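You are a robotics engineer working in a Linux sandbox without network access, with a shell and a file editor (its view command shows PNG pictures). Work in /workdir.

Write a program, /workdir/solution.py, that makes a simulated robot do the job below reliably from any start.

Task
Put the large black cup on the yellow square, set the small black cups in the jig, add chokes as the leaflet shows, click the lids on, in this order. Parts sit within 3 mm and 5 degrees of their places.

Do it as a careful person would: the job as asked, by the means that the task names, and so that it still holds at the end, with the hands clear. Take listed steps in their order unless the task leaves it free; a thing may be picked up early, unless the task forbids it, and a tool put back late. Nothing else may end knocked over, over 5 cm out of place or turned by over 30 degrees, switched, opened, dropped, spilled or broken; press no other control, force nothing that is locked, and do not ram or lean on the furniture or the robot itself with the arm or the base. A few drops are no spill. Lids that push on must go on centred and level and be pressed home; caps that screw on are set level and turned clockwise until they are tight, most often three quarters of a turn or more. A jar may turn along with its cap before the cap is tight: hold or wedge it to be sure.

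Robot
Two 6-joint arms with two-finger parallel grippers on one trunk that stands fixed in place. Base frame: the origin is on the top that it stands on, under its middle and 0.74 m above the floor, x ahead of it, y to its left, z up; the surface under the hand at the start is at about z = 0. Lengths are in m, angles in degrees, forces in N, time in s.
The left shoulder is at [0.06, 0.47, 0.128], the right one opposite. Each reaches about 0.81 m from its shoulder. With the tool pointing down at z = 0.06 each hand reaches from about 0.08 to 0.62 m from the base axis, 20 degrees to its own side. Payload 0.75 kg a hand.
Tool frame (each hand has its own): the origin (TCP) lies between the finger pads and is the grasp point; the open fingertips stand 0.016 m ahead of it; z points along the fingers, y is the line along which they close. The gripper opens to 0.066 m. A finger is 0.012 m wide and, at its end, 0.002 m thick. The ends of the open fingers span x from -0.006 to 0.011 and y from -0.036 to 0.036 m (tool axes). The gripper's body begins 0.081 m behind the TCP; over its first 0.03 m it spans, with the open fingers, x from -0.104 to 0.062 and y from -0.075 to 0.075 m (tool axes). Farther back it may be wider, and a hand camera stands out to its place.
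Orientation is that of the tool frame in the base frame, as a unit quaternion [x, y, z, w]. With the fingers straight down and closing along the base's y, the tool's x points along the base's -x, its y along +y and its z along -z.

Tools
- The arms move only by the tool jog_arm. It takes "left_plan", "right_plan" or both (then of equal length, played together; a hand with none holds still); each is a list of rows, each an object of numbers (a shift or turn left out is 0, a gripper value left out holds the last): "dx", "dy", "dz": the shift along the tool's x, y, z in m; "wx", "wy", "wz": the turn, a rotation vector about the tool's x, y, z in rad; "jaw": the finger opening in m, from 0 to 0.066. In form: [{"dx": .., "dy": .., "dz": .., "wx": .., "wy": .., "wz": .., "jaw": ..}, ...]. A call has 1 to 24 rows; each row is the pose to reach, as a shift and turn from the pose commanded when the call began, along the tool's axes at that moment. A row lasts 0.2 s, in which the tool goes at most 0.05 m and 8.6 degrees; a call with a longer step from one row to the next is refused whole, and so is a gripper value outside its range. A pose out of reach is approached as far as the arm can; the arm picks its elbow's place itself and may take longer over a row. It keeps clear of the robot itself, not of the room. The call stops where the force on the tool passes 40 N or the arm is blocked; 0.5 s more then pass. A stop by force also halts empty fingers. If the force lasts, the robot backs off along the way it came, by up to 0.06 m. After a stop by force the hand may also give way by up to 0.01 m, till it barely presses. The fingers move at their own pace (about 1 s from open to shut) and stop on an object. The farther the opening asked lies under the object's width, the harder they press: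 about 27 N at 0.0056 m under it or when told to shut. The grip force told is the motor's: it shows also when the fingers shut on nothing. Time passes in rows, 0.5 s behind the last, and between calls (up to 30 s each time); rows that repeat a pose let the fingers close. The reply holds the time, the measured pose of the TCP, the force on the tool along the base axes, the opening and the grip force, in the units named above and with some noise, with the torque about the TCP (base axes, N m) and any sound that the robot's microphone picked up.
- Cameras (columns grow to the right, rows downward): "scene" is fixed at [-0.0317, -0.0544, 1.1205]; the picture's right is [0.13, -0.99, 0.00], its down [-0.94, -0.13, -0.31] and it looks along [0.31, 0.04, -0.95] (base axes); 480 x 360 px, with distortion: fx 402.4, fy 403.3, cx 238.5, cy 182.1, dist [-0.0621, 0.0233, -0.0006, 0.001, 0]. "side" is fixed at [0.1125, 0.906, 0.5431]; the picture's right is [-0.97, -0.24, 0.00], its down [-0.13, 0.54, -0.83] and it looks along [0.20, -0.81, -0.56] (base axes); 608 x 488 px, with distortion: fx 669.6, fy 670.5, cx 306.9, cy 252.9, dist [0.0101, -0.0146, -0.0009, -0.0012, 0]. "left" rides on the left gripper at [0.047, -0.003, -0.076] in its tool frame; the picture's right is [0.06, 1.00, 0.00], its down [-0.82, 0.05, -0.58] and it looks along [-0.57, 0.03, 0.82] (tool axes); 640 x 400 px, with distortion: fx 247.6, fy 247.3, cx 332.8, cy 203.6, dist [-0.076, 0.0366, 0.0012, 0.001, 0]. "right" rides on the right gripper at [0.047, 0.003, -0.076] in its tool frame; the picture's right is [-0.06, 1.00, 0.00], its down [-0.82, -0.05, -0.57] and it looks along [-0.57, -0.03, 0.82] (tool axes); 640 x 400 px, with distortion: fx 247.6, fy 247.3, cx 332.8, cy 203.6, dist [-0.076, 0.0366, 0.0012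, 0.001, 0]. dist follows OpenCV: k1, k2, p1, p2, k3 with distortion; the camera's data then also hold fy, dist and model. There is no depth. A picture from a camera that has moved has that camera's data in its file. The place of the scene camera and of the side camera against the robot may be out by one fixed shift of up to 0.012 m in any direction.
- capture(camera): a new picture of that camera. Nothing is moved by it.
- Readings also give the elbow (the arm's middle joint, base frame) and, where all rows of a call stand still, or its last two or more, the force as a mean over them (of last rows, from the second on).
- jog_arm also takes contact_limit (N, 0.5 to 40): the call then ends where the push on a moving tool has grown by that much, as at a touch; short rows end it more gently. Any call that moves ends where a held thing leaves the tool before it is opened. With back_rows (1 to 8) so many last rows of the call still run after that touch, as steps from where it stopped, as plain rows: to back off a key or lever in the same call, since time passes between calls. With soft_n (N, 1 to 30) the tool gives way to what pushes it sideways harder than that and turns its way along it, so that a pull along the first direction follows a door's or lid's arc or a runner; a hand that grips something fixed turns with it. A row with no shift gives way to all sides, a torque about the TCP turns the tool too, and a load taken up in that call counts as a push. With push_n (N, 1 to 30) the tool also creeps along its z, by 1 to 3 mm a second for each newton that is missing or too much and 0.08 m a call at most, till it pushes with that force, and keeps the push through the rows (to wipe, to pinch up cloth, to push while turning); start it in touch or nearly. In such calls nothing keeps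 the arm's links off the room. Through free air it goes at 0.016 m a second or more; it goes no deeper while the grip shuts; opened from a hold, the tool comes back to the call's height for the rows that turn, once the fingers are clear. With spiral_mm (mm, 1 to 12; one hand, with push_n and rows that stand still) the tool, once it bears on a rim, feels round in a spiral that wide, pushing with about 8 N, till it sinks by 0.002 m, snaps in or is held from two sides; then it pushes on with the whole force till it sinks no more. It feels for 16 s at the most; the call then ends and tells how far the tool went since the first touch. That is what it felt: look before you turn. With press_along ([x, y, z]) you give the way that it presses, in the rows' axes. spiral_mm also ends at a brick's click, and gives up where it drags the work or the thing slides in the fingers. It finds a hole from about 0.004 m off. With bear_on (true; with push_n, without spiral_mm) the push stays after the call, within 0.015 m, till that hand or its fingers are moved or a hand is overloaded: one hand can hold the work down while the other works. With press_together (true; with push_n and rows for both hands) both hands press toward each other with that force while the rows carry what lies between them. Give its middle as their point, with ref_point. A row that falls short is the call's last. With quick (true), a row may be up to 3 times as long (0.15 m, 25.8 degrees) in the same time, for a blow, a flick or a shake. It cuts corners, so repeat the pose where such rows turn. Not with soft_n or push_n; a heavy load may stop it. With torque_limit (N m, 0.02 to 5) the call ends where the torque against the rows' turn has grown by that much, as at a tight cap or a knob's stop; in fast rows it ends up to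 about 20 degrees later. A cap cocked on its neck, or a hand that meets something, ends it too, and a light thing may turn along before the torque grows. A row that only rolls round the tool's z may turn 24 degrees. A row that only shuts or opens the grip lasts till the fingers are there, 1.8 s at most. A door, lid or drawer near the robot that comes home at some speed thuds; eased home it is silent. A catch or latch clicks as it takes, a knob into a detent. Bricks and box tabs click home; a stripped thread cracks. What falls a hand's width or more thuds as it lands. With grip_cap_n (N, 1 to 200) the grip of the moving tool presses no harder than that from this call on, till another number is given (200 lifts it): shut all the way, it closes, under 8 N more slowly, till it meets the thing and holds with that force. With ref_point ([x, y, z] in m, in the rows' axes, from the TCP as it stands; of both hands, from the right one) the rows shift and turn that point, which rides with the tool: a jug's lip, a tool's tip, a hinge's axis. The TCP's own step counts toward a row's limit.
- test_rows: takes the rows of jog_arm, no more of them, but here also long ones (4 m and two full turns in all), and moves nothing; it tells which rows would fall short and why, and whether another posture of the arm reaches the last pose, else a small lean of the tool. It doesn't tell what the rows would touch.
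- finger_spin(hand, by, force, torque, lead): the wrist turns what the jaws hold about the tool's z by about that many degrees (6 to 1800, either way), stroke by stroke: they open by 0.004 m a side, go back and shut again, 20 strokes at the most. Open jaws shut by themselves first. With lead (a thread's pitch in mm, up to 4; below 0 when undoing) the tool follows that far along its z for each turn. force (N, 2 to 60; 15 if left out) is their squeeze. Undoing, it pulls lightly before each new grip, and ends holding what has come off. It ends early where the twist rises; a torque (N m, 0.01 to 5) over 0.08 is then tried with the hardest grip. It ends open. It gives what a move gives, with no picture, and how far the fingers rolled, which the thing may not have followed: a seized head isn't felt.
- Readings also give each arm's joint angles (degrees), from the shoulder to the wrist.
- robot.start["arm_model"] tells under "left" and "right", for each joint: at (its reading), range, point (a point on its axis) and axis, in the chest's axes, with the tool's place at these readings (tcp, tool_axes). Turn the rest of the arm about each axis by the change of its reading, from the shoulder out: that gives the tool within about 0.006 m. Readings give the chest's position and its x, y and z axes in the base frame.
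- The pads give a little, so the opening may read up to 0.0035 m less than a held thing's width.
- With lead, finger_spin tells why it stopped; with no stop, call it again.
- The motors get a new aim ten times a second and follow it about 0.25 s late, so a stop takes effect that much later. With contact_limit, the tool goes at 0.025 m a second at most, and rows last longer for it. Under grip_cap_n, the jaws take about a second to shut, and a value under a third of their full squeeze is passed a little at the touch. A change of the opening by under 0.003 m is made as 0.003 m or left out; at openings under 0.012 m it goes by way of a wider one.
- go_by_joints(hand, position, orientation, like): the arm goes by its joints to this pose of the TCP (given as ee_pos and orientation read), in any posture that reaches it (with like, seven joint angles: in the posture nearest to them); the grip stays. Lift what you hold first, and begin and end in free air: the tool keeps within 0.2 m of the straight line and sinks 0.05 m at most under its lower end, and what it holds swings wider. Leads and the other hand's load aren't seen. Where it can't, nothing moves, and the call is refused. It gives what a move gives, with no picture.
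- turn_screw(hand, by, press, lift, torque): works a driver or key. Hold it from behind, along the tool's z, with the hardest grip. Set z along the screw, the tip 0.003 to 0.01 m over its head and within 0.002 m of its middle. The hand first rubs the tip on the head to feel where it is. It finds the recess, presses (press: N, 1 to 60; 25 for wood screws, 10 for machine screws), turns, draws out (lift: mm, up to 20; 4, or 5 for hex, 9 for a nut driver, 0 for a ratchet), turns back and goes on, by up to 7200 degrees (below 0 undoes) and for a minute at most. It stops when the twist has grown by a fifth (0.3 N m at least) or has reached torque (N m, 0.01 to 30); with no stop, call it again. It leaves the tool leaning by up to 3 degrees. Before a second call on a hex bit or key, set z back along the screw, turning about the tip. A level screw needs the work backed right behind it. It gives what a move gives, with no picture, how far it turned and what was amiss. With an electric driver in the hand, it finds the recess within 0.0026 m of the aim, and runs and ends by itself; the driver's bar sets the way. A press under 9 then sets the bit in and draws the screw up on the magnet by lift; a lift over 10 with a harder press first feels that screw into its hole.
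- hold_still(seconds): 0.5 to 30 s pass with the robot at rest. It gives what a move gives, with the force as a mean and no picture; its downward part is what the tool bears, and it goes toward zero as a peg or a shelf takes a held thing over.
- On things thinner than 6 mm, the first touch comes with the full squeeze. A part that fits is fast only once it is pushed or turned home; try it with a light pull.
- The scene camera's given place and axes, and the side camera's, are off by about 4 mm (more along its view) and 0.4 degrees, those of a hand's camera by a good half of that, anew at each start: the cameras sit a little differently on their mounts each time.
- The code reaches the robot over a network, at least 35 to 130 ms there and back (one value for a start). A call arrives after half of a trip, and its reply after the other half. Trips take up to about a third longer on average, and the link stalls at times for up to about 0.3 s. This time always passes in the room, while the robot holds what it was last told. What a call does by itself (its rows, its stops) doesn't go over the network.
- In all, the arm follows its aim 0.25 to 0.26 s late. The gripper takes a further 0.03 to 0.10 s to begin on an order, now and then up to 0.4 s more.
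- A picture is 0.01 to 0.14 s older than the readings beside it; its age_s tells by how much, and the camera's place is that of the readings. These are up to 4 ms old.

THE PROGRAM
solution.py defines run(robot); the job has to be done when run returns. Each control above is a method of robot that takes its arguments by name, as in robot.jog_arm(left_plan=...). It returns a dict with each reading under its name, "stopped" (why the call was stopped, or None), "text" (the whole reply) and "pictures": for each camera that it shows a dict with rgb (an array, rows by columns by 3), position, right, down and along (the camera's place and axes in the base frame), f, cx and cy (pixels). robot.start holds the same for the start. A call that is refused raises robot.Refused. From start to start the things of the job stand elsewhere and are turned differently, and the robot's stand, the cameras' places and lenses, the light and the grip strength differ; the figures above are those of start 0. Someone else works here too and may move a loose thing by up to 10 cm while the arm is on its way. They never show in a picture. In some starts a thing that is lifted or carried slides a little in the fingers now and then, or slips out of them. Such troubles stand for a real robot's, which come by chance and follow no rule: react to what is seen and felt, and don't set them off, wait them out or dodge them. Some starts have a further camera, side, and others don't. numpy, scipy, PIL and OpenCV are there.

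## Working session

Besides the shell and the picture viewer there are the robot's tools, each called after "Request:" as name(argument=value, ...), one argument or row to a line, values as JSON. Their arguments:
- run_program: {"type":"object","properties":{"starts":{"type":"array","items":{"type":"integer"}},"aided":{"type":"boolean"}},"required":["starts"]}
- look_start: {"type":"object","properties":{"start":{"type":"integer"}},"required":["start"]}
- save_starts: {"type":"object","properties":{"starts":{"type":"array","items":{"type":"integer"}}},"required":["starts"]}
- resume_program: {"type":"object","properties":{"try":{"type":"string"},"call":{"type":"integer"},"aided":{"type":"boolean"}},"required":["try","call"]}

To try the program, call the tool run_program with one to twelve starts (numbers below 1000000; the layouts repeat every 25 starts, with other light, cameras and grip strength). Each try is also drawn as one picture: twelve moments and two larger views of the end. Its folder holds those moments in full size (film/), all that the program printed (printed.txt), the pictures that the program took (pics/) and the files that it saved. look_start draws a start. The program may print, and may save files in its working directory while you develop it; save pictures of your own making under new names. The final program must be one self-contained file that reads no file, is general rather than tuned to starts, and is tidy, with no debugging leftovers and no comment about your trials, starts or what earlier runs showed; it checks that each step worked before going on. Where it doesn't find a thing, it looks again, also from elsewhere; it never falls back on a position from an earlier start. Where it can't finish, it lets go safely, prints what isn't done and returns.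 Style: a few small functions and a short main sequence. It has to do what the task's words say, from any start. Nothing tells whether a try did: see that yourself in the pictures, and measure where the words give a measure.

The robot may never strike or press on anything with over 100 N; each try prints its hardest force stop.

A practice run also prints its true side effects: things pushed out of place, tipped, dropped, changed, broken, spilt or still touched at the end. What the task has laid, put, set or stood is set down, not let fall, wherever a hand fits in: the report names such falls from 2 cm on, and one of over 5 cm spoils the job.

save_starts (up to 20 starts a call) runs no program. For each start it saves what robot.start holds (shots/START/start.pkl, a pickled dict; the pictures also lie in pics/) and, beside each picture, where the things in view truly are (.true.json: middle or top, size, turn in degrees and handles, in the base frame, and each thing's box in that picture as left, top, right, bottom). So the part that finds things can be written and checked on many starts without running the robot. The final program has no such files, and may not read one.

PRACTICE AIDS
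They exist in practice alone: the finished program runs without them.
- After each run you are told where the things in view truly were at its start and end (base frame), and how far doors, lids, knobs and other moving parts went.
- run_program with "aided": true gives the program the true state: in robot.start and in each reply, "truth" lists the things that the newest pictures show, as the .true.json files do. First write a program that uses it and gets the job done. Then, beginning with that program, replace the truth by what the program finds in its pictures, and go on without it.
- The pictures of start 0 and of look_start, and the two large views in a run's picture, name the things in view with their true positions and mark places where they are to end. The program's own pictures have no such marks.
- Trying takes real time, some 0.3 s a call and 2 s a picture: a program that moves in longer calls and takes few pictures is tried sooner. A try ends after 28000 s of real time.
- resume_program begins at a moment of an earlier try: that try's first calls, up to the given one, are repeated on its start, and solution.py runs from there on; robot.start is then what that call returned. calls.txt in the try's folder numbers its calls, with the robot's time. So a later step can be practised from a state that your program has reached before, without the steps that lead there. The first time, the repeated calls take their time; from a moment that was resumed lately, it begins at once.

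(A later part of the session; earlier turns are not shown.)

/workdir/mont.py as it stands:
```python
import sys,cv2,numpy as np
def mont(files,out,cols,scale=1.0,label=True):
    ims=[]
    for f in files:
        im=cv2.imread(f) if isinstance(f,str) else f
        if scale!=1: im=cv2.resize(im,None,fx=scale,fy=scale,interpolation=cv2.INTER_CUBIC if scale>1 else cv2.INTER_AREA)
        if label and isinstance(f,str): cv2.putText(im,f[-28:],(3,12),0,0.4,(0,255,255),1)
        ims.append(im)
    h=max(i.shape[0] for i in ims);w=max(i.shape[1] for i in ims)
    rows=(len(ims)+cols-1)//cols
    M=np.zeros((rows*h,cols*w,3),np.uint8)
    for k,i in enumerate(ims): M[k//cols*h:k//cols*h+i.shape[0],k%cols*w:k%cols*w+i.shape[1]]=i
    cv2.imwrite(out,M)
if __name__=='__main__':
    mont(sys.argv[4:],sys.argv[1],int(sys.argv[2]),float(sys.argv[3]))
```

View /workdir/v/a.png

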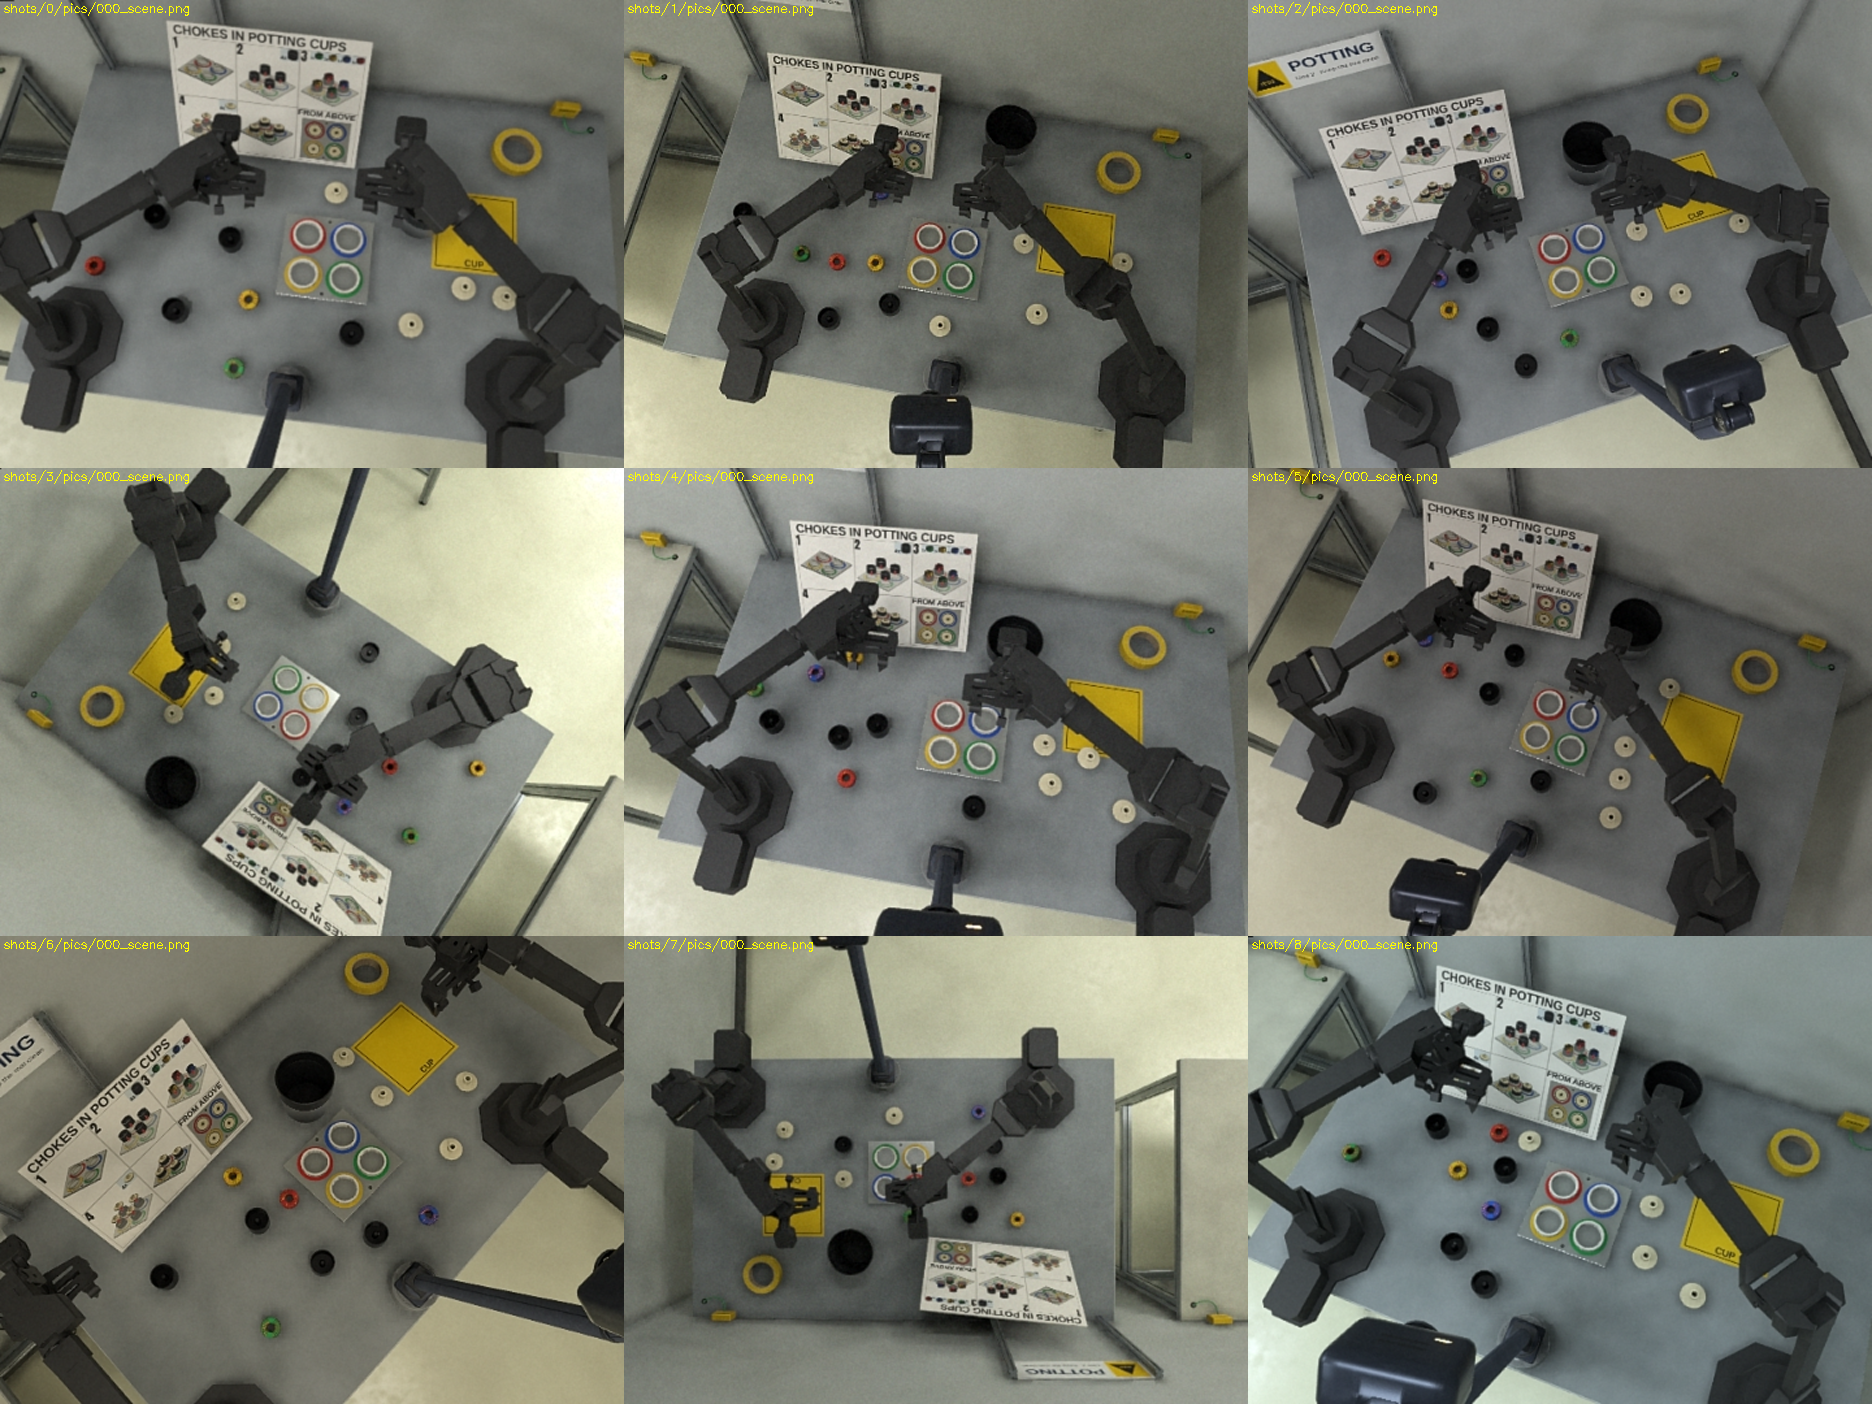

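View /workdir/v/b.png

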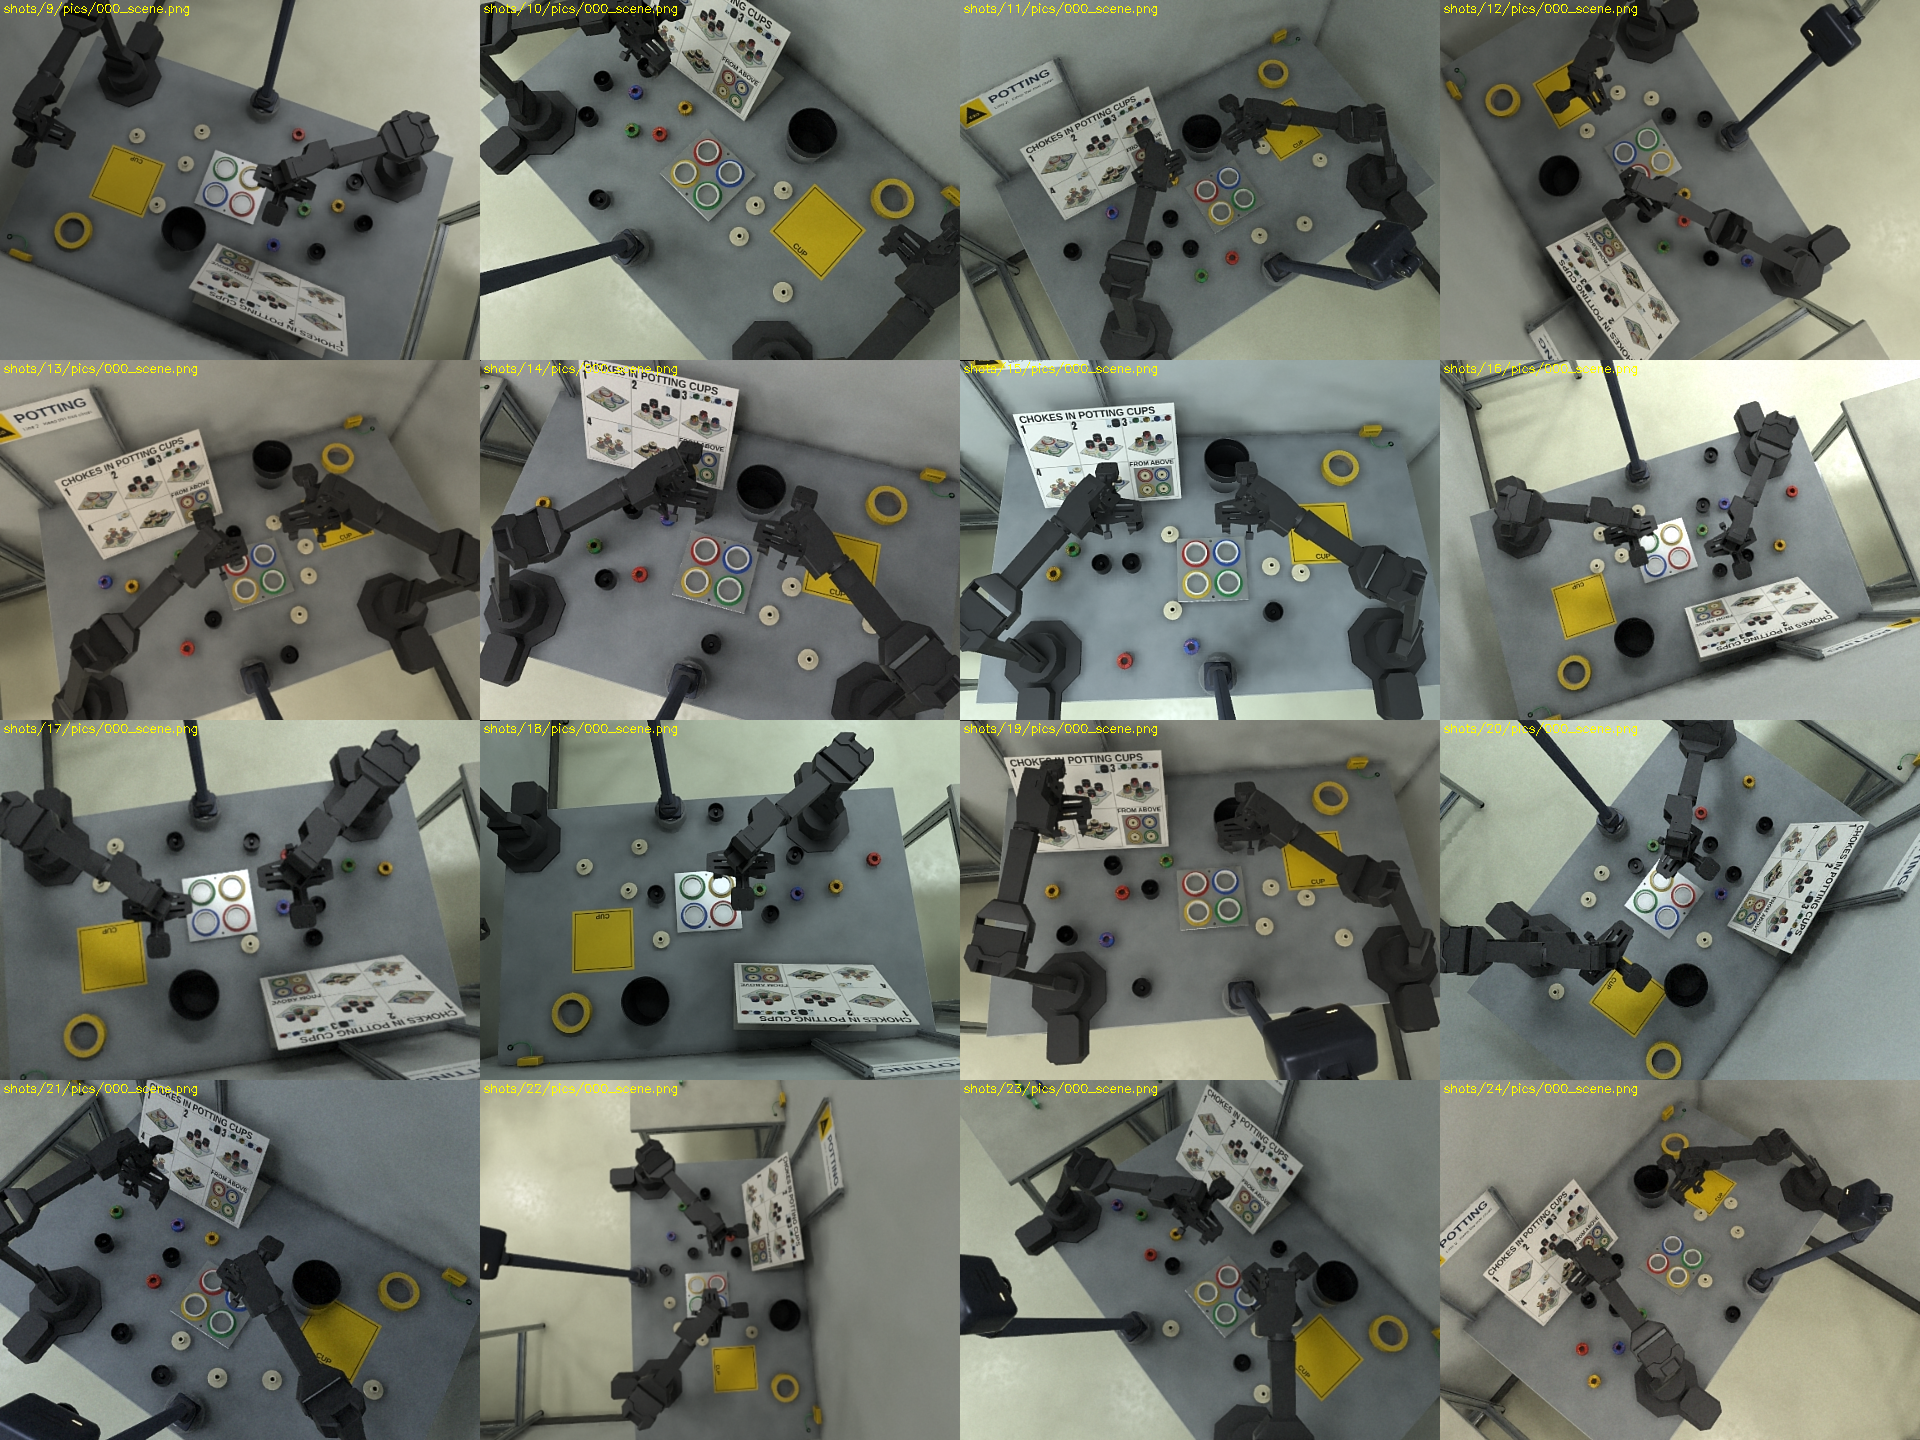

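View /workdir/v/c.png

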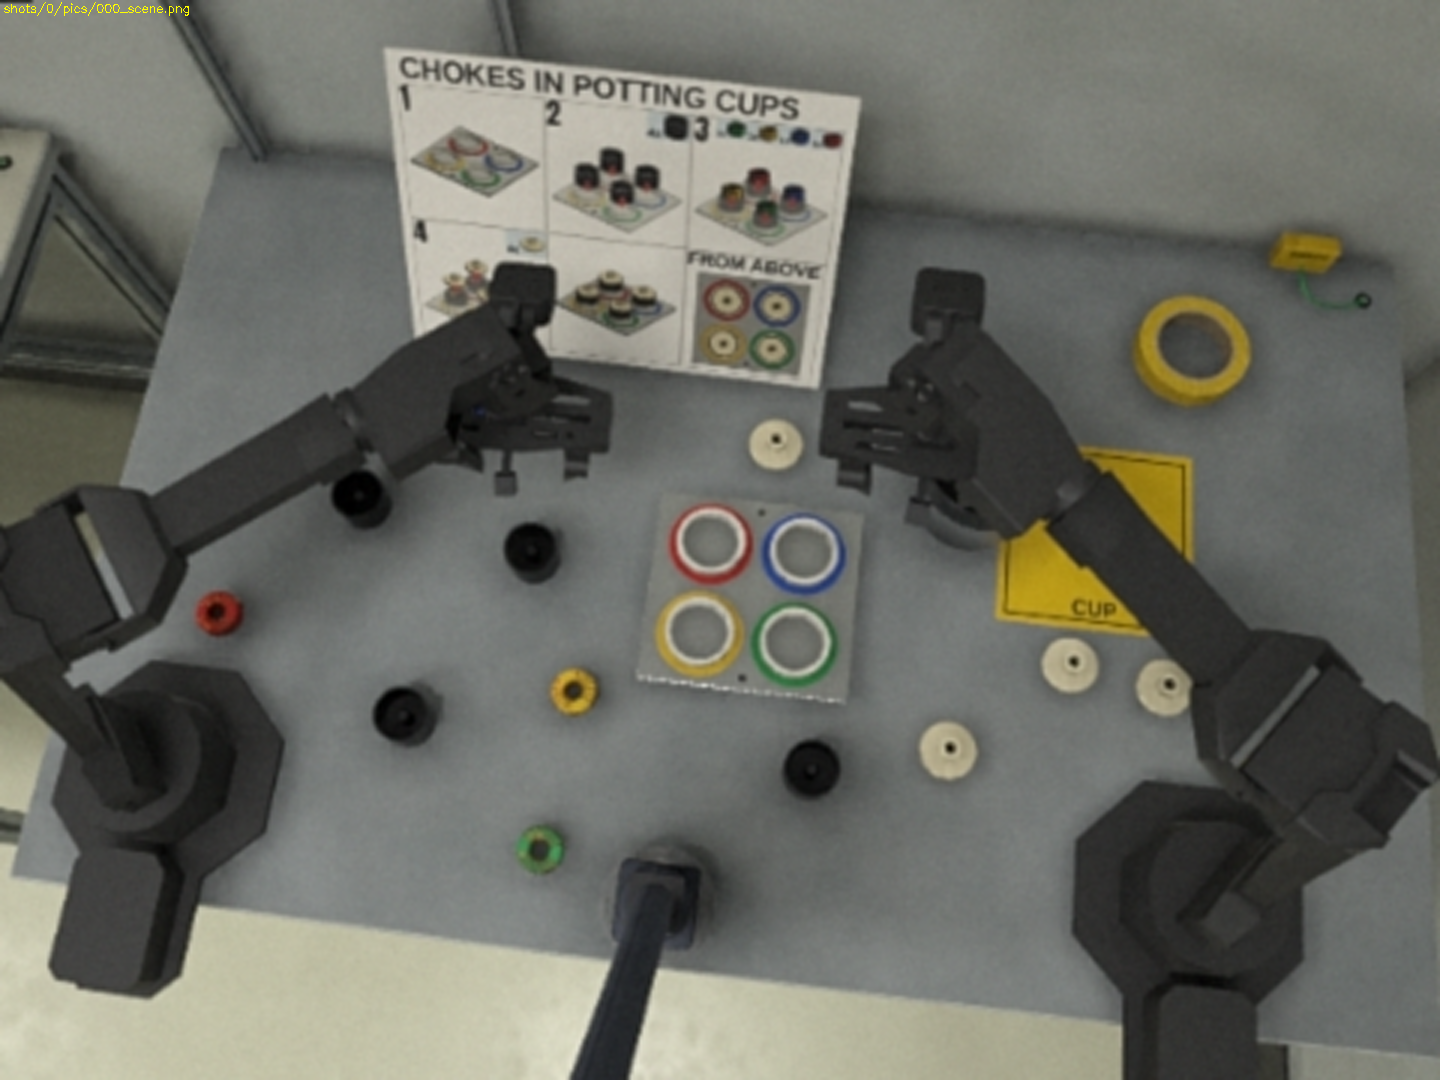

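```bash
cd /workdir; cat > stats.py <<'E'
import json,glob,pickle,numpy as np,cv2
def truth(s):
    T={}
    for f in glob.glob(f'shots/{s}/pics/*.true.json'):
        for t in json.load(open(f))['things']:
            c=t.get('centre',t.get('top'))
            T[(t['name'],tuple(c))]=t
    return list(T.values())
if __name__=='__main__':
  for s in range(40):
    st=pickle.load(open(f'shots/{s}/start.pkl','rb'))
    T=truth(s)
    d={}
    for t in T: d.setdefault(t['name'],[]).append(t)
    print(s,'L',st['left_ee_pos'],'R',st['right_ee_pos'],list(st['pictures']),[p['rgb'].shape[:2] for p in st['pictures'].values()], st['pictures']['scene']['position'])
    if s<27:
      print('    big',d['large black cup'][0]['centre'],d['large black cup'][0]['size'],'sq',d['yellow square'][0]['top'],d['yellow square'][0]['yaw'],'leaf',d['leaflet'][0]['centre'],d['leaflet'][0]['yaw'], {k:len(v) for k,v in d.items() if len(v)!=1})
  allp={}
  for s in range(40):
    for t in truth(s): allp.setdefault(t['name'],[]).append(t.get('centre',t.get('top'))+t['size'])
  for k,v in allp.items(): print(k,np.min(v,0),np.max(v,0))
E
python stats.py
```

```text
0 L [0.3221, 0.1443, 0.2129] R [0.3125, -0.1644, 0.2808] ['scene', 'right', 'left', 'side'] [(360, 480), (400, 640), (400, 640), (488, 608)] [-0.0317 -0.0544  1.1205]
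    big [0.419, -0.251, 0.063] [0.13, 0.13, 0.125] sq [0.396, -0.38, 0.0] -90.0 leaf [0.62, 0.116, 0.133] -91.0 {'small black cup': 4, 'cream lid': 4}
1 L [0.3572, 0.2165, 0.2139] R [0.3496, -0.0337, 0.2112] ['scene', 'right', 'left', 'side'] [(360, 480), (400, 640), (400, 640), (488, 608)] [-0.1291 -0.0096  1.4406]
    big [0.628, -0.064, 0.063] [0.13, 0.13, 0.125] sq [0.396, -0.28, 0.0] -90.0 leaf [0.599, 0.33, 0.133] -89.0 {'small black cup': 4, 'cream lid': 4}
2 L [0.2969, 0.193, 0.2862] R [0.2732, -0.0907, 0.2745] ['scene', 'right', 'left', 'side'] [(360, 480), (400, 640), (400, 640), (488, 608)] [-0.148   0.1981  1.3603]
    big [0.536, -0.105, 0.063] [0.13, 0.13, 0.125] sq [0.396, -0.33, 0.0] -90.0 leaf [0.608, 0.281, 0.133] -93.0 {'small black cup': 4, 'cream lid': 4}
3 L [0.3936, 0.2902, 0.213] R [0.3451, -0.065, 0.2115] ['scene', 'right', 'left', 'side'] [(360, 480), (400, 640), (400, 640), (488, 608)] [0.421  0.2449 1.1626]
    big [0.636, -0.009, 0.063] [0.13, 0.13, 0.125] sq [0.396, -0.23, 0.0] -90.0 leaf [0.61, 0.365, 0.133] -89.0 {'small black cup': 4, 'cream lid': 4}
4 L [0.3503, 0.2284, 0.2133] R [0.2806, -0.0616, 0.2383] ['scene', 'right', 'left', 'side'] [(360, 480), (400, 640), (400, 640), (488, 608)] [-0.074   0.0152  1.0953]
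    big [0.508, -0.082, 0.063] [0.13, 0.13, 0.125] sq [0.396, -0.33, 0.0] -90.0 leaf [0.605, 0.243, 0.133] -86.0 {'small black cup': 4, 'cream lid': 4}
5 L [0.3455, 0.2362, 0.2621] R [0.3428, -0.0753, 0.2117] ['scene', 'right', 'left', 'side'] [(360, 480), (400, 640), (400, 640), (488, 608)] [-0.0461 -0.1116  1.4284]
    big [0.577, -0.092, 0.063] [0.13, 0.13, 0.125] sq [0.396, -0.33, 0.0] -90.0 leaf [0.607, 0.254, 0.133] -83.0 {'small black cup': 4, 'cream lid': 4}
6 L [0.3954, 0.4702, 0.247] R [0.3348, -0.4233, 0.2543] ['scene', 'right', 'left', 'side'] [(360, 480), (400, 640), (400, 640), (488, 608)] [0.0441 0.2431 1.1738]
    big [0.466, -0.152, 0.063] [0.13, 0.13, 0.125] sq [0.396, -0.43, 0.0] -90.0 leaf [0.61, 0.181, 0.133] -87.0 {'small black cup': 4, 'cream lid': 4}
7 L [0.3365, 0.1071, 0.2123] R [0.3668, -0.1983, 0.2135] ['scene', 'right', 'left', 'side'] [(360, 480), (400, 640), (400, 640), (488, 608)] [0.3198 0.1727 1.4944]
    big [0.519, -0.081, 0.063] [0.13, 0.13, 0.125] sq [0.396, -0.28, 0.0] -90.0 leaf [0.606, 0.335, 0.133] -96.0 {'small black cup': 4, 'cream lid': 4}
8 L [0.3307, 0.2561, 0.2642] R [0.3334, -0.1106, 0.2121] ['scene', 'right', 'left', 'side'] [(360, 480), (400, 640), (400, 640), (488, 608)] [-0.0969 -0.1169  1.1018]
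    big [0.606, -0.11, 0.063] [0.13, 0.13, 0.125] sq [0.396, -0.33, 0.0] -90.0 leaf [0.571, 0.23, 0.133] -89.0 {'small black cup': 4, 'cream lid': 4}
9 L [0.3232, 0.1448, 0.2701] R [0.3957, -0.4689, 0.2632] ['scene', 'right', 'left', 'side'] [(360, 480), (400, 640), (400, 640), (488, 608)] [0.6058 0.1201 1.4134]
    big [0.488, -0.08, 0.063] [0.13, 0.13, 0.125] sq [0.396, -0.33, 0.0] -90.0 leaf [0.588, 0.222, 0.133] -92.0 {'small black cup': 4, 'cream lid': 4}
10 L [0.3434, 0.2379, 0.2511] R [0.3953, -0.4715, 0.2442] ['scene', 'right', 'left', 'side'] [(360, 480), (400, 640), (400, 640), (488, 608)] [ 0.1004 -0.2336  1.0567]
    big [0.55, -0.139, 0.063] [0.13, 0.13, 0.125] sq [0.396, -0.33, 0.0] -90.0 leaf [0.568, 0.255, 0.133] -86.0 {'small black cup': 4, 'cream lid': 4}
11 L [0.3732, 0.1876, 0.2131] R [0.3414, -0.0822, 0.2117] ['scene', 'right', 'left', 'side'] [(360, 480), (400, 640), (400, 640), (488, 608)] [-0.0977  0.3605  1.4197]
    big [0.489, -0.028, 0.063] [0.13, 0.13, 0.125] sq [0.396, -0.33, 0.0] -90.0 leaf [0.59, 0.283, 0.133] -91.0 {'small black cup': 4, 'cream lid': 4}
12 L [0.3508, 0.032, 0.21] R [0.3227, -0.2661, 0.2898] ['scene', 'right', 'left', 'side'] [(360, 480), (400, 640), (400, 640), (488, 608)] [0.3272 0.1689 1.4941]
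    big [0.55, -0.167, 0.063] [0.13, 0.13, 0.125] sq [0.396, -0.43, 0.0] -90.0 leaf [0.584, 0.224, 0.133] -85.0 {'small black cup': 4, 'cream lid': 4}
13 L [0.2872, 0.0169, 0.211] R [0.2787, -0.2183, 0.3028] ['scene', 'right', 'left', 'side'] [(360, 480), (400, 640), (400, 640), (488, 608)] [0.028  0.0367 1.0723]
    big [0.614, -0.263, 0.063] [0.13, 0.13, 0.125] sq [0.396, -0.43, 0.0] -90.0 leaf [0.602, 0.154, 0.133] -84.0 {'small black cup': 4, 'cream lid': 4}
14 L [0.3422, 0.0867, 0.235] R [0.3192, -0.1488, 0.2129] ['scene', 'right', 'left', 'side'] [(360, 480), (400, 640), (400, 640), (488, 608)] [ 0.0206 -0.0752  1.0974]
    big [0.513, -0.061, 0.063] [0.13, 0.13, 0.125] sq [0.396, -0.33, 0.0] -90.0 leaf [0.627, 0.258, 0.133] -90.0 {'small black cup': 4, 'cream lid': 4}
15 L [0.3461, 0.2349, 0.2138] R [0.3421, -0.0784, 0.2113] ['scene', 'right', 'left', 'side'] [(360, 480), (400, 640), (400, 640), (488, 608)] [-0.01    0.0436  1.1193]
    big [0.588, -0.053, 0.063] [0.13, 0.13, 0.125] sq [0.396, -0.33, 0.0] -90.0 leaf [0.61, 0.296, 0.133] -88.0 {'small black cup': 4, 'cream lid': 4}
16 L [0.3756, 0.182, 0.2122] R [0.274, -0.0875, 0.265] ['scene', 'right', 'left', 'side'] [(360, 480), (400, 640), (400, 640), (488, 608)] [ 0.5333 -0.0254  1.4897]
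    big [0.556, -0.179, 0.063] [0.13, 0.13, 0.125] sq [0.396, -0.33, 0.0] -90.0 leaf [0.622, 0.213, 0.133] -93.0 {'small black cup': 4, 'cream lid': 4}
17 L [0.3154, 0.16, 0.2854] R [0.3281, -0.126, 0.2122] ['scene', 'right', 'left', 'side'] [(360, 480), (400, 640), (400, 640), (488, 608)] [0.516  0.0212 1.1298]
    big [0.537, -0.093, 0.063] [0.13, 0.13, 0.125] sq [0.396, -0.33, 0.0] -90.0 leaf [0.617, 0.295, 0.133] -90.0 {'small black cup': 4, 'cream lid': 4}
18 L [0.3021, 0.1847, 0.2771] R [0.3958, -0.4716, 0.2714] ['scene', 'right', 'left', 'side'] [(360, 480), (400, 640), (400, 640), (488, 608)] [0.5683 0.1203 1.1906]
    big [0.584, -0.082, 0.063] [0.13, 0.13, 0.125] sq [0.396, -0.23, 0.0] -90.0 leaf [0.607, 0.367, 0.133] -95.0 {'small black cup': 4, 'cream lid': 4}
19 L [0.3846, 0.3959, 0.2911] R [0.3495, -0.0367, 0.2112] ['scene', 'right', 'left', 'side'] [(360, 480), (400, 640), (400, 640), (488, 608)] [-0.0893  0.1222  1.1009]
    big [0.494, -0.034, 0.063] [0.13, 0.13, 0.125] sq [0.396, -0.28, 0.0] -90.0 leaf [0.579, 0.375, 0.133] -92.0 {'small black cup': 4, 'cream lid': 4}
20 L [0.2876, 0.0061, 0.2104] R [0.298, -0.2937, 0.2972] ['scene', 'right', 'left', 'side'] [(360, 480), (400, 640), (400, 640), (488, 608)] [ 0.404  -0.1837  1.1342]
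    big [0.512, -0.276, 0.063] [0.13, 0.13, 0.125] sq [0.396, -0.43, 0.0] -90.0 leaf [0.601, 0.167, 0.133] -86.0 {'small black cup': 4, 'cream lid': 4}
21 L [0.3672, 0.357, 0.2346] R [0.2869, -0.0079, 0.2112] ['scene', 'right', 'left', 'side'] [(360, 480), (400, 640), (400, 640), (488, 608)] [-0.0142 -0.1746  1.1605]
    big [0.452, -0.114, 0.063] [0.13, 0.13, 0.125] sq [0.396, -0.23, 0.0] -90.0 leaf [0.628, 0.392, 0.133] -90.0 {'small black cup': 4, 'cream lid': 4}
22 L [0.3384, 0.098, 0.2119] R [0.3118, -0.166, 0.2689] ['scene', 'right', 'left', 'side'] [(360, 480), (400, 640), (400, 640), (488, 608)] [ 0.3323 -0.1286  1.1493]
    big [0.606, -0.204, 0.063] [0.13, 0.13, 0.125] sq [0.396, -0.43, 0.0] -90.0 leaf [0.594, 0.207, 0.133] -88.0 {'small black cup': 4, 'cream lid': 4}
23 L [0.2847, 0.049, 0.2596] R [0.2717, -0.2276, 0.313] ['scene', 'right', 'left', 'side'] [(360, 480), (400, 640), (400, 640), (488, 608)] [ 0.033  -0.2824  1.1078]
    big [0.548, -0.293, 0.063] [0.13, 0.13, 0.125] sq [0.396, -0.43, 0.0] -90.0 leaf [0.598, 0.219, 0.133] -88.0 {'small black cup': 4, 'cream lid': 4}
24 L [0.3832, 0.3902, 0.2547] R [0.3485, -0.0422, 0.2108] ['scene', 'right', 'left', 'side'] [(360, 480), (400, 640), (400, 640), (488, 608)] [-0.0924  0.614   1.4533]
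    big [0.533, -0.072, 0.063] [0.13, 0.13, 0.125] sq [0.396, -0.23, 0.0] -90.0 leaf [0.618, 0.361, 0.133] -89.0 {'small black cup': 4, 'cream lid': 4}
25 L [0.3651, 0.2026, 0.2131] R [0.3329, -0.1126, 0.212] ['scene', 'right', 'left', 'side'] [(360, 480), (400, 640), (400, 640), (488, 608)] [0.4192 0.1836 1.1377]
    big [0.419, -0.251, 0.063] [0.13, 0.13, 0.125] sq [0.396, -0.38, 0.0] -90.0 leaf [0.62, 0.116, 0.133] -91.0 {'small black cup': 4, 'cream lid': 4}
26 L [0.2906, 0.2028, 0.2766] R [0.348, -0.0453, 0.2114] ['scene', 'right', 'left', 'side'] [(360, 480), (400, 640), (400, 640), (488, 608)] [-0.1225  0.1346  1.4465]
    big [0.628, -0.064, 0.063] [0.13, 0.13, 0.125] sq [0.396, -0.28, 0.0] -90.0 leaf [0.599, 0.33, 0.133] -89.0 {'small black cup': 4, 'cream lid': 4}
27 L [0.3219, 0.1454, 0.2131] R [0.3254, -0.1359, 0.2541] ['scene', 'right', 'left', 'side'] [(360, 480), (400, 640), (400, 640), (488, 608)] [-0.0052 -0.0124  1.0542]
28 L [0.2817, 0.2153, 0.3133] R [0.2779, -0.0749, 0.2713] ['scene', 'right', 'left', 'side'] [(360, 480), (400, 640), (400, 640), (488, 608)] [0.0239 0.4625 1.1041]
29 L [0.3627, 0.2076, 0.2129] R [0.3442, -0.0714, 0.2116] ['scene', 'right', 'left', 'side'] [(360, 480), (400, 640), (400, 640), (488, 608)] [0.1982 0.2206 1.1533]
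30 L [0.3592, 0.2135, 0.2129] R [0.2719, -0.0938, 0.2748] ['scene', 'right', 'left', 'side'] [(360, 480), (400, 640), (400, 640), (488, 608)] [ 0.0985 -0.0855  1.1052]
31 L [0.3947, 0.4701, 0.2321] R [0.349, -0.4352, 0.2398] ['scene', 'right', 'left', 'side'] [(360, 480), (400, 640), (400, 640), (488, 608)] [-0.0372  0.0422  1.192 ]
32 L [0.3262, 0.1359, 0.2412] R [0.3134, -0.1631, 0.2713] ['scene', 'right', 'left', 'side'] [(360, 480), (400, 640), (400, 640), (488, 608)] [-0.2488  0.1468  1.4062]
33 L [0.3705, 0.1919, 0.2131] R [0.3385, -0.0922, 0.2114] ['scene', 'right', 'left', 'side'] [(360, 480), (400, 640), (400, 640), (488, 608)] [ 0.0354 -0.1003  1.1456]
34 L [0.3043, 0.1818, 0.2793] R [0.3959, -0.4689, 0.2727] ['scene', 'right', 'left', 'side'] [(360, 480), (400, 640), (400, 640), (488, 608)] [ 0.1889 -0.1943  1.0848]
35 L [0.3031, 0.1813, 0.2385] R [0.395, -0.4715, 0.2311] ['scene', 'right', 'left', 'side'] [(360, 480), (400, 640), (400, 640), (488, 608)] [-0.0794  0.0988  1.3957]
36 L [0.3673, 0.1992, 0.2126] R [0.3295, -0.1241, 0.2401] ['scene', 'right', 'left', 'side'] [(360, 480), (400, 640), (400, 640), (488, 608)] [-0.0027  0.3004  1.0873]
37 L [0.3479, 0.0544, 0.2112] R [0.3465, -0.3207, 0.2667] ['scene', 'right', 'left', 'side'] [(360, 480), (400, 640), (400, 640), (488, 608)] [0.3532 0.2826 1.468 ]
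38 L [0.3503, 0.0394, 0.2113] R [0.3172, -0.2729, 0.301] ['scene', 'right', 'left', 'side'] [(360, 480), (400, 640), (400, 640), (488, 608)] [-0.0122 -0.0737  1.0623]
39 L [0.3357, 0.1074, 0.2122] R [0.3158, -0.1566, 0.213] ['scene', 'right', 'left', 'side'] [(360, 480), (400, 640), (400, 640), (488, 608)] [ 0.059  -0.2314  1.0746]
large black cup [ 0.419 -0.293  0.063  0.13   0.13   0.125] [ 0.636 -0.009  0.063  0.13   0.13   0.125]
yellow square [ 0.396 -0.43   0.     0.18   0.18 ] [ 0.396 -0.23   0.     0.18   0.18 ]
small black cup [ 0.01  -0.289  0.018  0.052  0.052  0.036] [0.534 0.581 0.018 0.052 0.052 0.036]
red choke [0.047 0.046 0.011 0.043 0.043 0.022] [0.444 0.635 0.011 0.043 0.043 0.022]
blue choke [ 0.078 -0.14   0.011  0.043  0.043  0.022] [0.464 0.472 0.011 0.043 0.043 0.022]
yellow choke [0.156 0.079 0.011 0.043 0.043 0.022] [0.457 0.614 0.011 0.043 0.043 0.022]
green choke [0.035 0.021 0.011 0.043 0.043 0.022] [0.429 0.562 0.011 0.043 0.043 0.022]
cream lid [ 0.071 -0.557  0.012  0.052  0.052  0.023] [0.508 0.159 0.012 0.052 0.052 0.023]
leaflet [0.568 0.116 0.133 0.42  0.193 0.265] [0.628 0.392 0.133 0.42  0.193 0.265]
masking tape [ 0.606 -0.52   0.013  0.112  0.112  0.025] [ 0.606 -0.32   0.013  0.112  0.112  0.025]
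```

```bash
cd /workdir; cat > camlib.py <<'E'
import numpy as np,cv2
def Rof(p): return np.array([p['right'],p['down'],p['along']],float)
def K(p): return np.array([[p['f'],0,p['cx']],[0,p.get('fy',p['f']),p['cy']],[0,0,1.]])
def project(p,X):
    X=np.asarray(X,float)
    c=(X-p['position'])@Rof(p).T
    x,y=c[...,0]/c[...,2],c[...,1]/c[...,2]
    k1,k2,p1,p2,k3=p['dist']; r2=x*x+y*y
    g=1+k1*r2+k2*r2*r2+k3*r2**3
    u=x*g+2*p1*x*y+p2*(r2+2*x*x); v=y*g+p1*(r2+2*y*y)+2*p2*x*y
    return np.stack([p['f']*u+p['cx'],p['fy']*v+p['cy']],-1)
def ortho(p,x0,x1,y0,y1,res,z=0):
    xs=np.arange(x1,x0,-res);ys=np.arange(y1,y0,-res)
    X,Y=np.meshgrid(xs,ys,indexing='ij')
    uv=project(p,np.stack([X,Y,np.full_like(X,z)],-1)).astype(np.float32)
    return cv2.remap(p['rgb'],uv[...,0],uv[...,1],cv2.INTER_CUBIC)
E
cat > t1.py <<'E'
import pickle,numpy as np,cv2
from camlib import *
from stats import truth
from mont import mont
ims=[];L=[]
for s in range(25):
    st=pickle.load(open(f'shots/{s}/start.pkl','rb'))
    p=st['pictures']['scene']
    res=0.004
    im=ortho(p,-0.15,0.8,-0.75,0.8,res)[...,::-1].copy()
    for t in truth(s):
        c=t.get('centre',t.get('top'))
        col={'small black cup':(255,0,255),'cream lid':(255,255,0),'red choke':(0,0,255),'blue choke':(255,0,0),'green choke':(0,255,0),'yellow choke':(0,255,255),'large black cup':(255,255,255)}.get(t['name'])
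        if col: cv2.circle(im,(int((0.8-c[1])/res),int((0.8-c[0])/res)),int(t['size'][0]/2/res),col,1)
    cv2.putText(im,str(s),(3,14),0,0.6,(0,255,255),1)
    ims.append(im)
mont(ims,'v/a.png',5)
E
python t1.py
```

```text
(no output)
```

View /workdir/v/a.png

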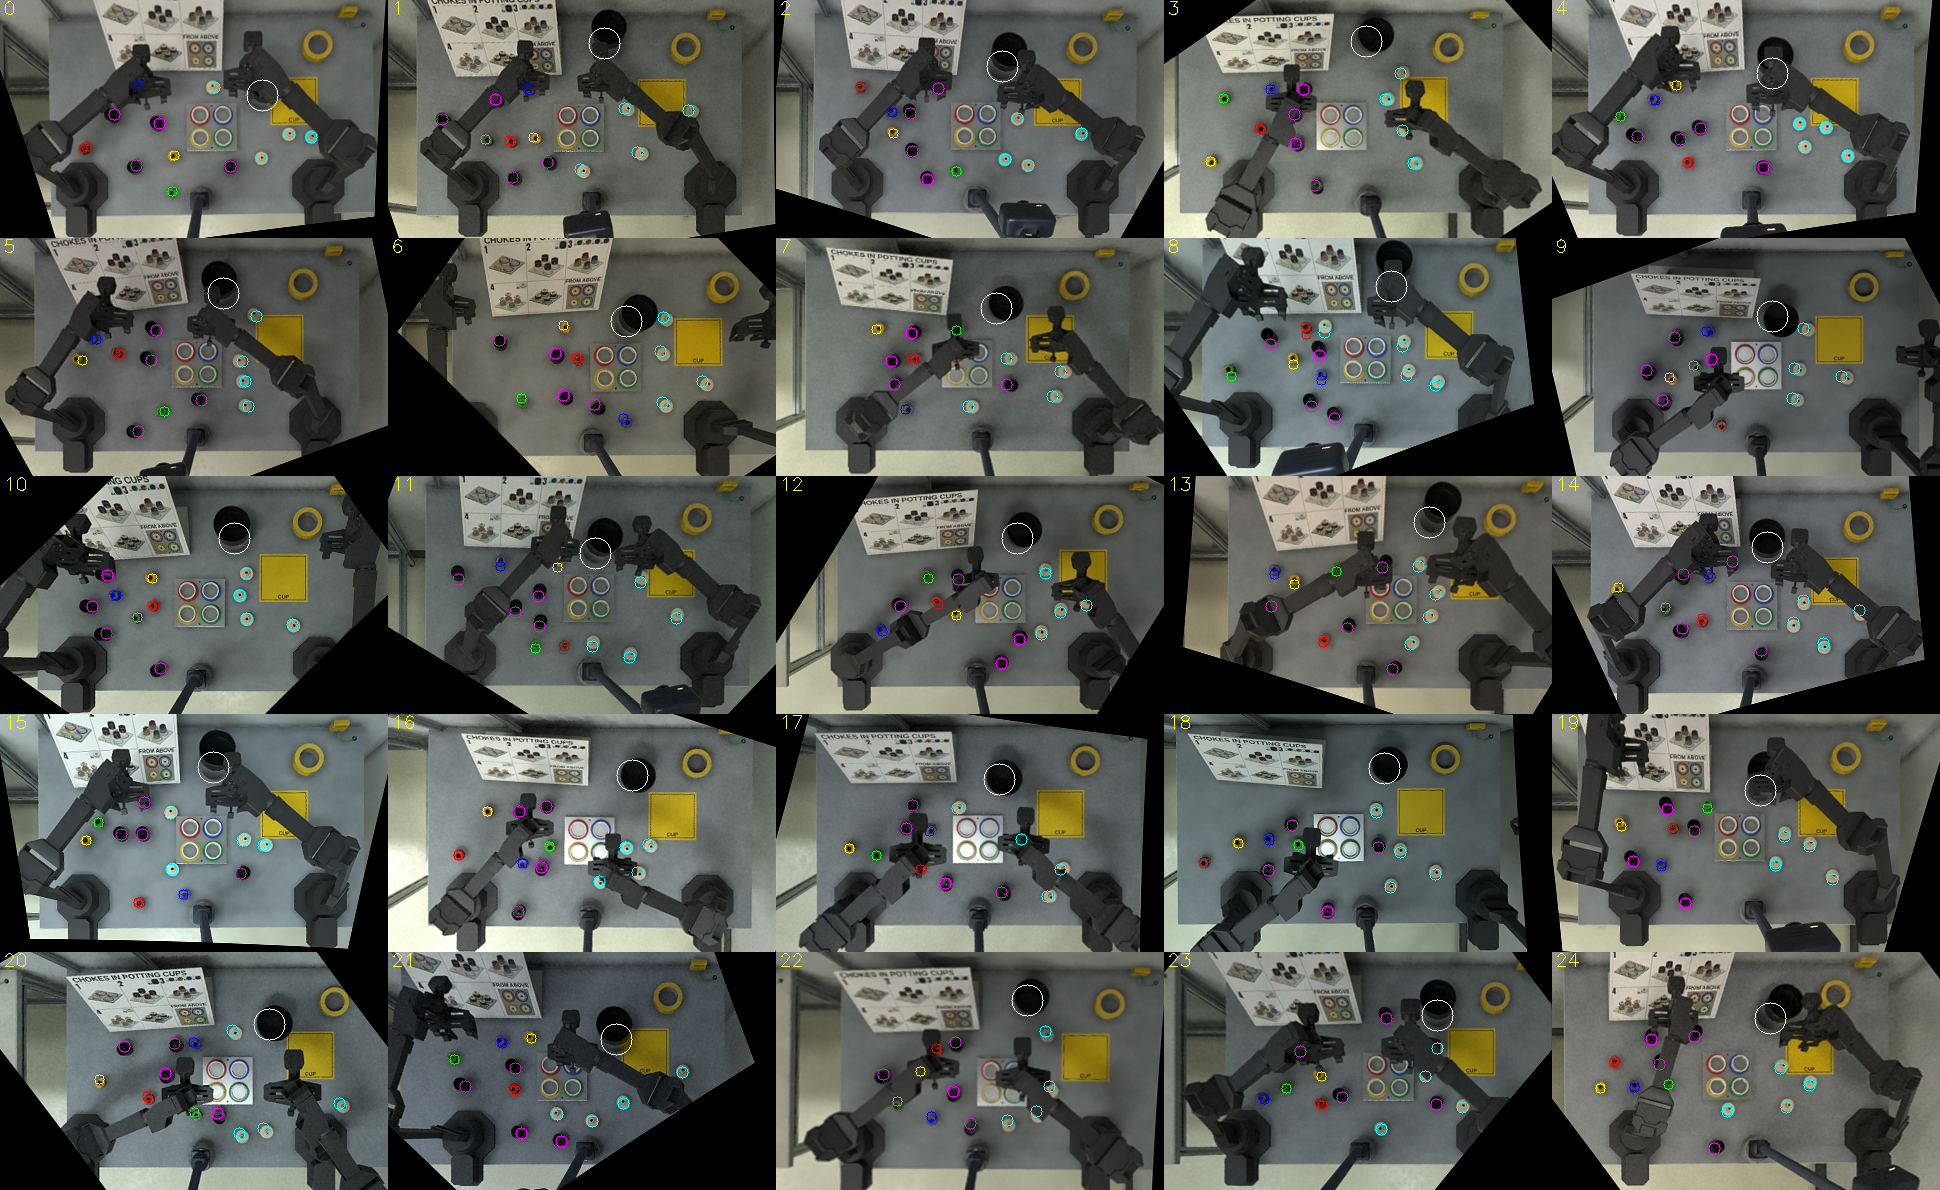

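```bash
cd /workdir; cat > solution.py <<'E'
import numpy as np, pickle, time, os
from scipy.spatial.transform import Rotation as Rot
LOG=[]
def down(yaw=0,pitch=0):
    return Rot.from_euler('z',yaw,degrees=True)*Rot.from_euler('y',pitch,degrees=True)*Rot.from_quat([0,1,0,0])
class Arm:
    def __init__(s,robot,side):
        s.r=robot;s.side=side
        s.p=np.array(robot.start[side+'_ee_pos']);s.R=Rot.from_quat(robot.start[side+'_orientation'])
    def go(s,p,R=None,jaw=None,hold=2,**kw):
        R=s.R if R is None else R
        p=np.array(p,float)
        d=s.R.inv().apply(p-s.p);w=(s.R.inv()*R).as_rotvec()
        n=int(max(1,np.ceil(np.linalg.norm(d)/0.04),np.ceil(np.degrees(np.linalg.norm(w))/8)))
        rows=[]
        for i in list(range(1,n+1))+[n]*hold:
            row=dict(zip(['dx','dy','dz','wx','wy','wz'],map(float,np.r_[d,w]*i/n)))
            if jaw is not None: row['jaw']=jaw
            rows.append(row)
        t=time.time()
        o=s.r.jog_arm(**{s.side+'_plan':rows[:24]},**kw)
        s.p=p;s.R=R
        e=np.array(o[s.side+'_ee_pos'])-p
        er=(Rot.from_quat(o[s.side+'_orientation'])*R.inv()).as_rotvec(degrees=True)
        print(s.side,'go',p,'err',np.round(e*1000,1),np.round(er,1),'F',o[s.side+'_wrist_force'],o['stopped'],list(o.get('pictures',{})),round(time.time()-t,2))
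        LOG.append(o)
        return o
def cap(robot,c):
    t=time.time()
    o=robot.capture(camera=c);LOG.append(o);print('cap',c,len(LOG)-1,round(time.time()-t,2));return o
def run(robot):
    print(os.getcwd(),os.listdir('.'),[a for a in dir(robot) if a[0]!='_'])
    print(robot.start['truth'])
    L=Arm(robot,'left');R=Arm(robot,'right')
    o=R.go([0.30,-0.55,0.3],down(-20));print(o['text']);print(o.keys())
    o=L.go([0.33,0.116,0.25],down(0,-10))
    o=cap(robot,'left');print(o['text'],o.keys())
    L.go([0.40,0.116,0.22],down(0,-25));cap(robot,'left')
    L.go([0.27,-0.05,0.15],down(0,0));cap(robot,'left')
    L.go([0.25,-0.05,0.08],down(0,0));cap(robot,'left')
    L.go([0.308,0.164,0.12],down(0,0));cap(robot,'left')
    L.go([0.308,0.164,0.075],down(0,0));cap(robot,'left')
    L.go([0.18,0.104,0.09],down(0,0))
    L.go([0.18,0.104,0.055],down(0,0));cap(robot,'left')
    L.go([0.18,0.104,0.2],down(0,0))
    L.go([0.3,0.55,0.3],down(0,0))
    cap(robot,'scene');cap(robot,'side')
    R.go([0.168,-0.246,0.25],down(0))
    R.go([0.168,-0.246,0.06],down(0));cap(robot,'right')
    R.go([0.13,-0.246,0.055],down(0,-20));cap(robot,'right')
    R.go([0.2,-0.246,0.25],down(0))
    R.go([0.38,-0.25,0.22],down(0));cap(robot,'right')
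    pickle.dump(LOG,open('log.pkl','wb'))
E
```

```text
(no output)
```

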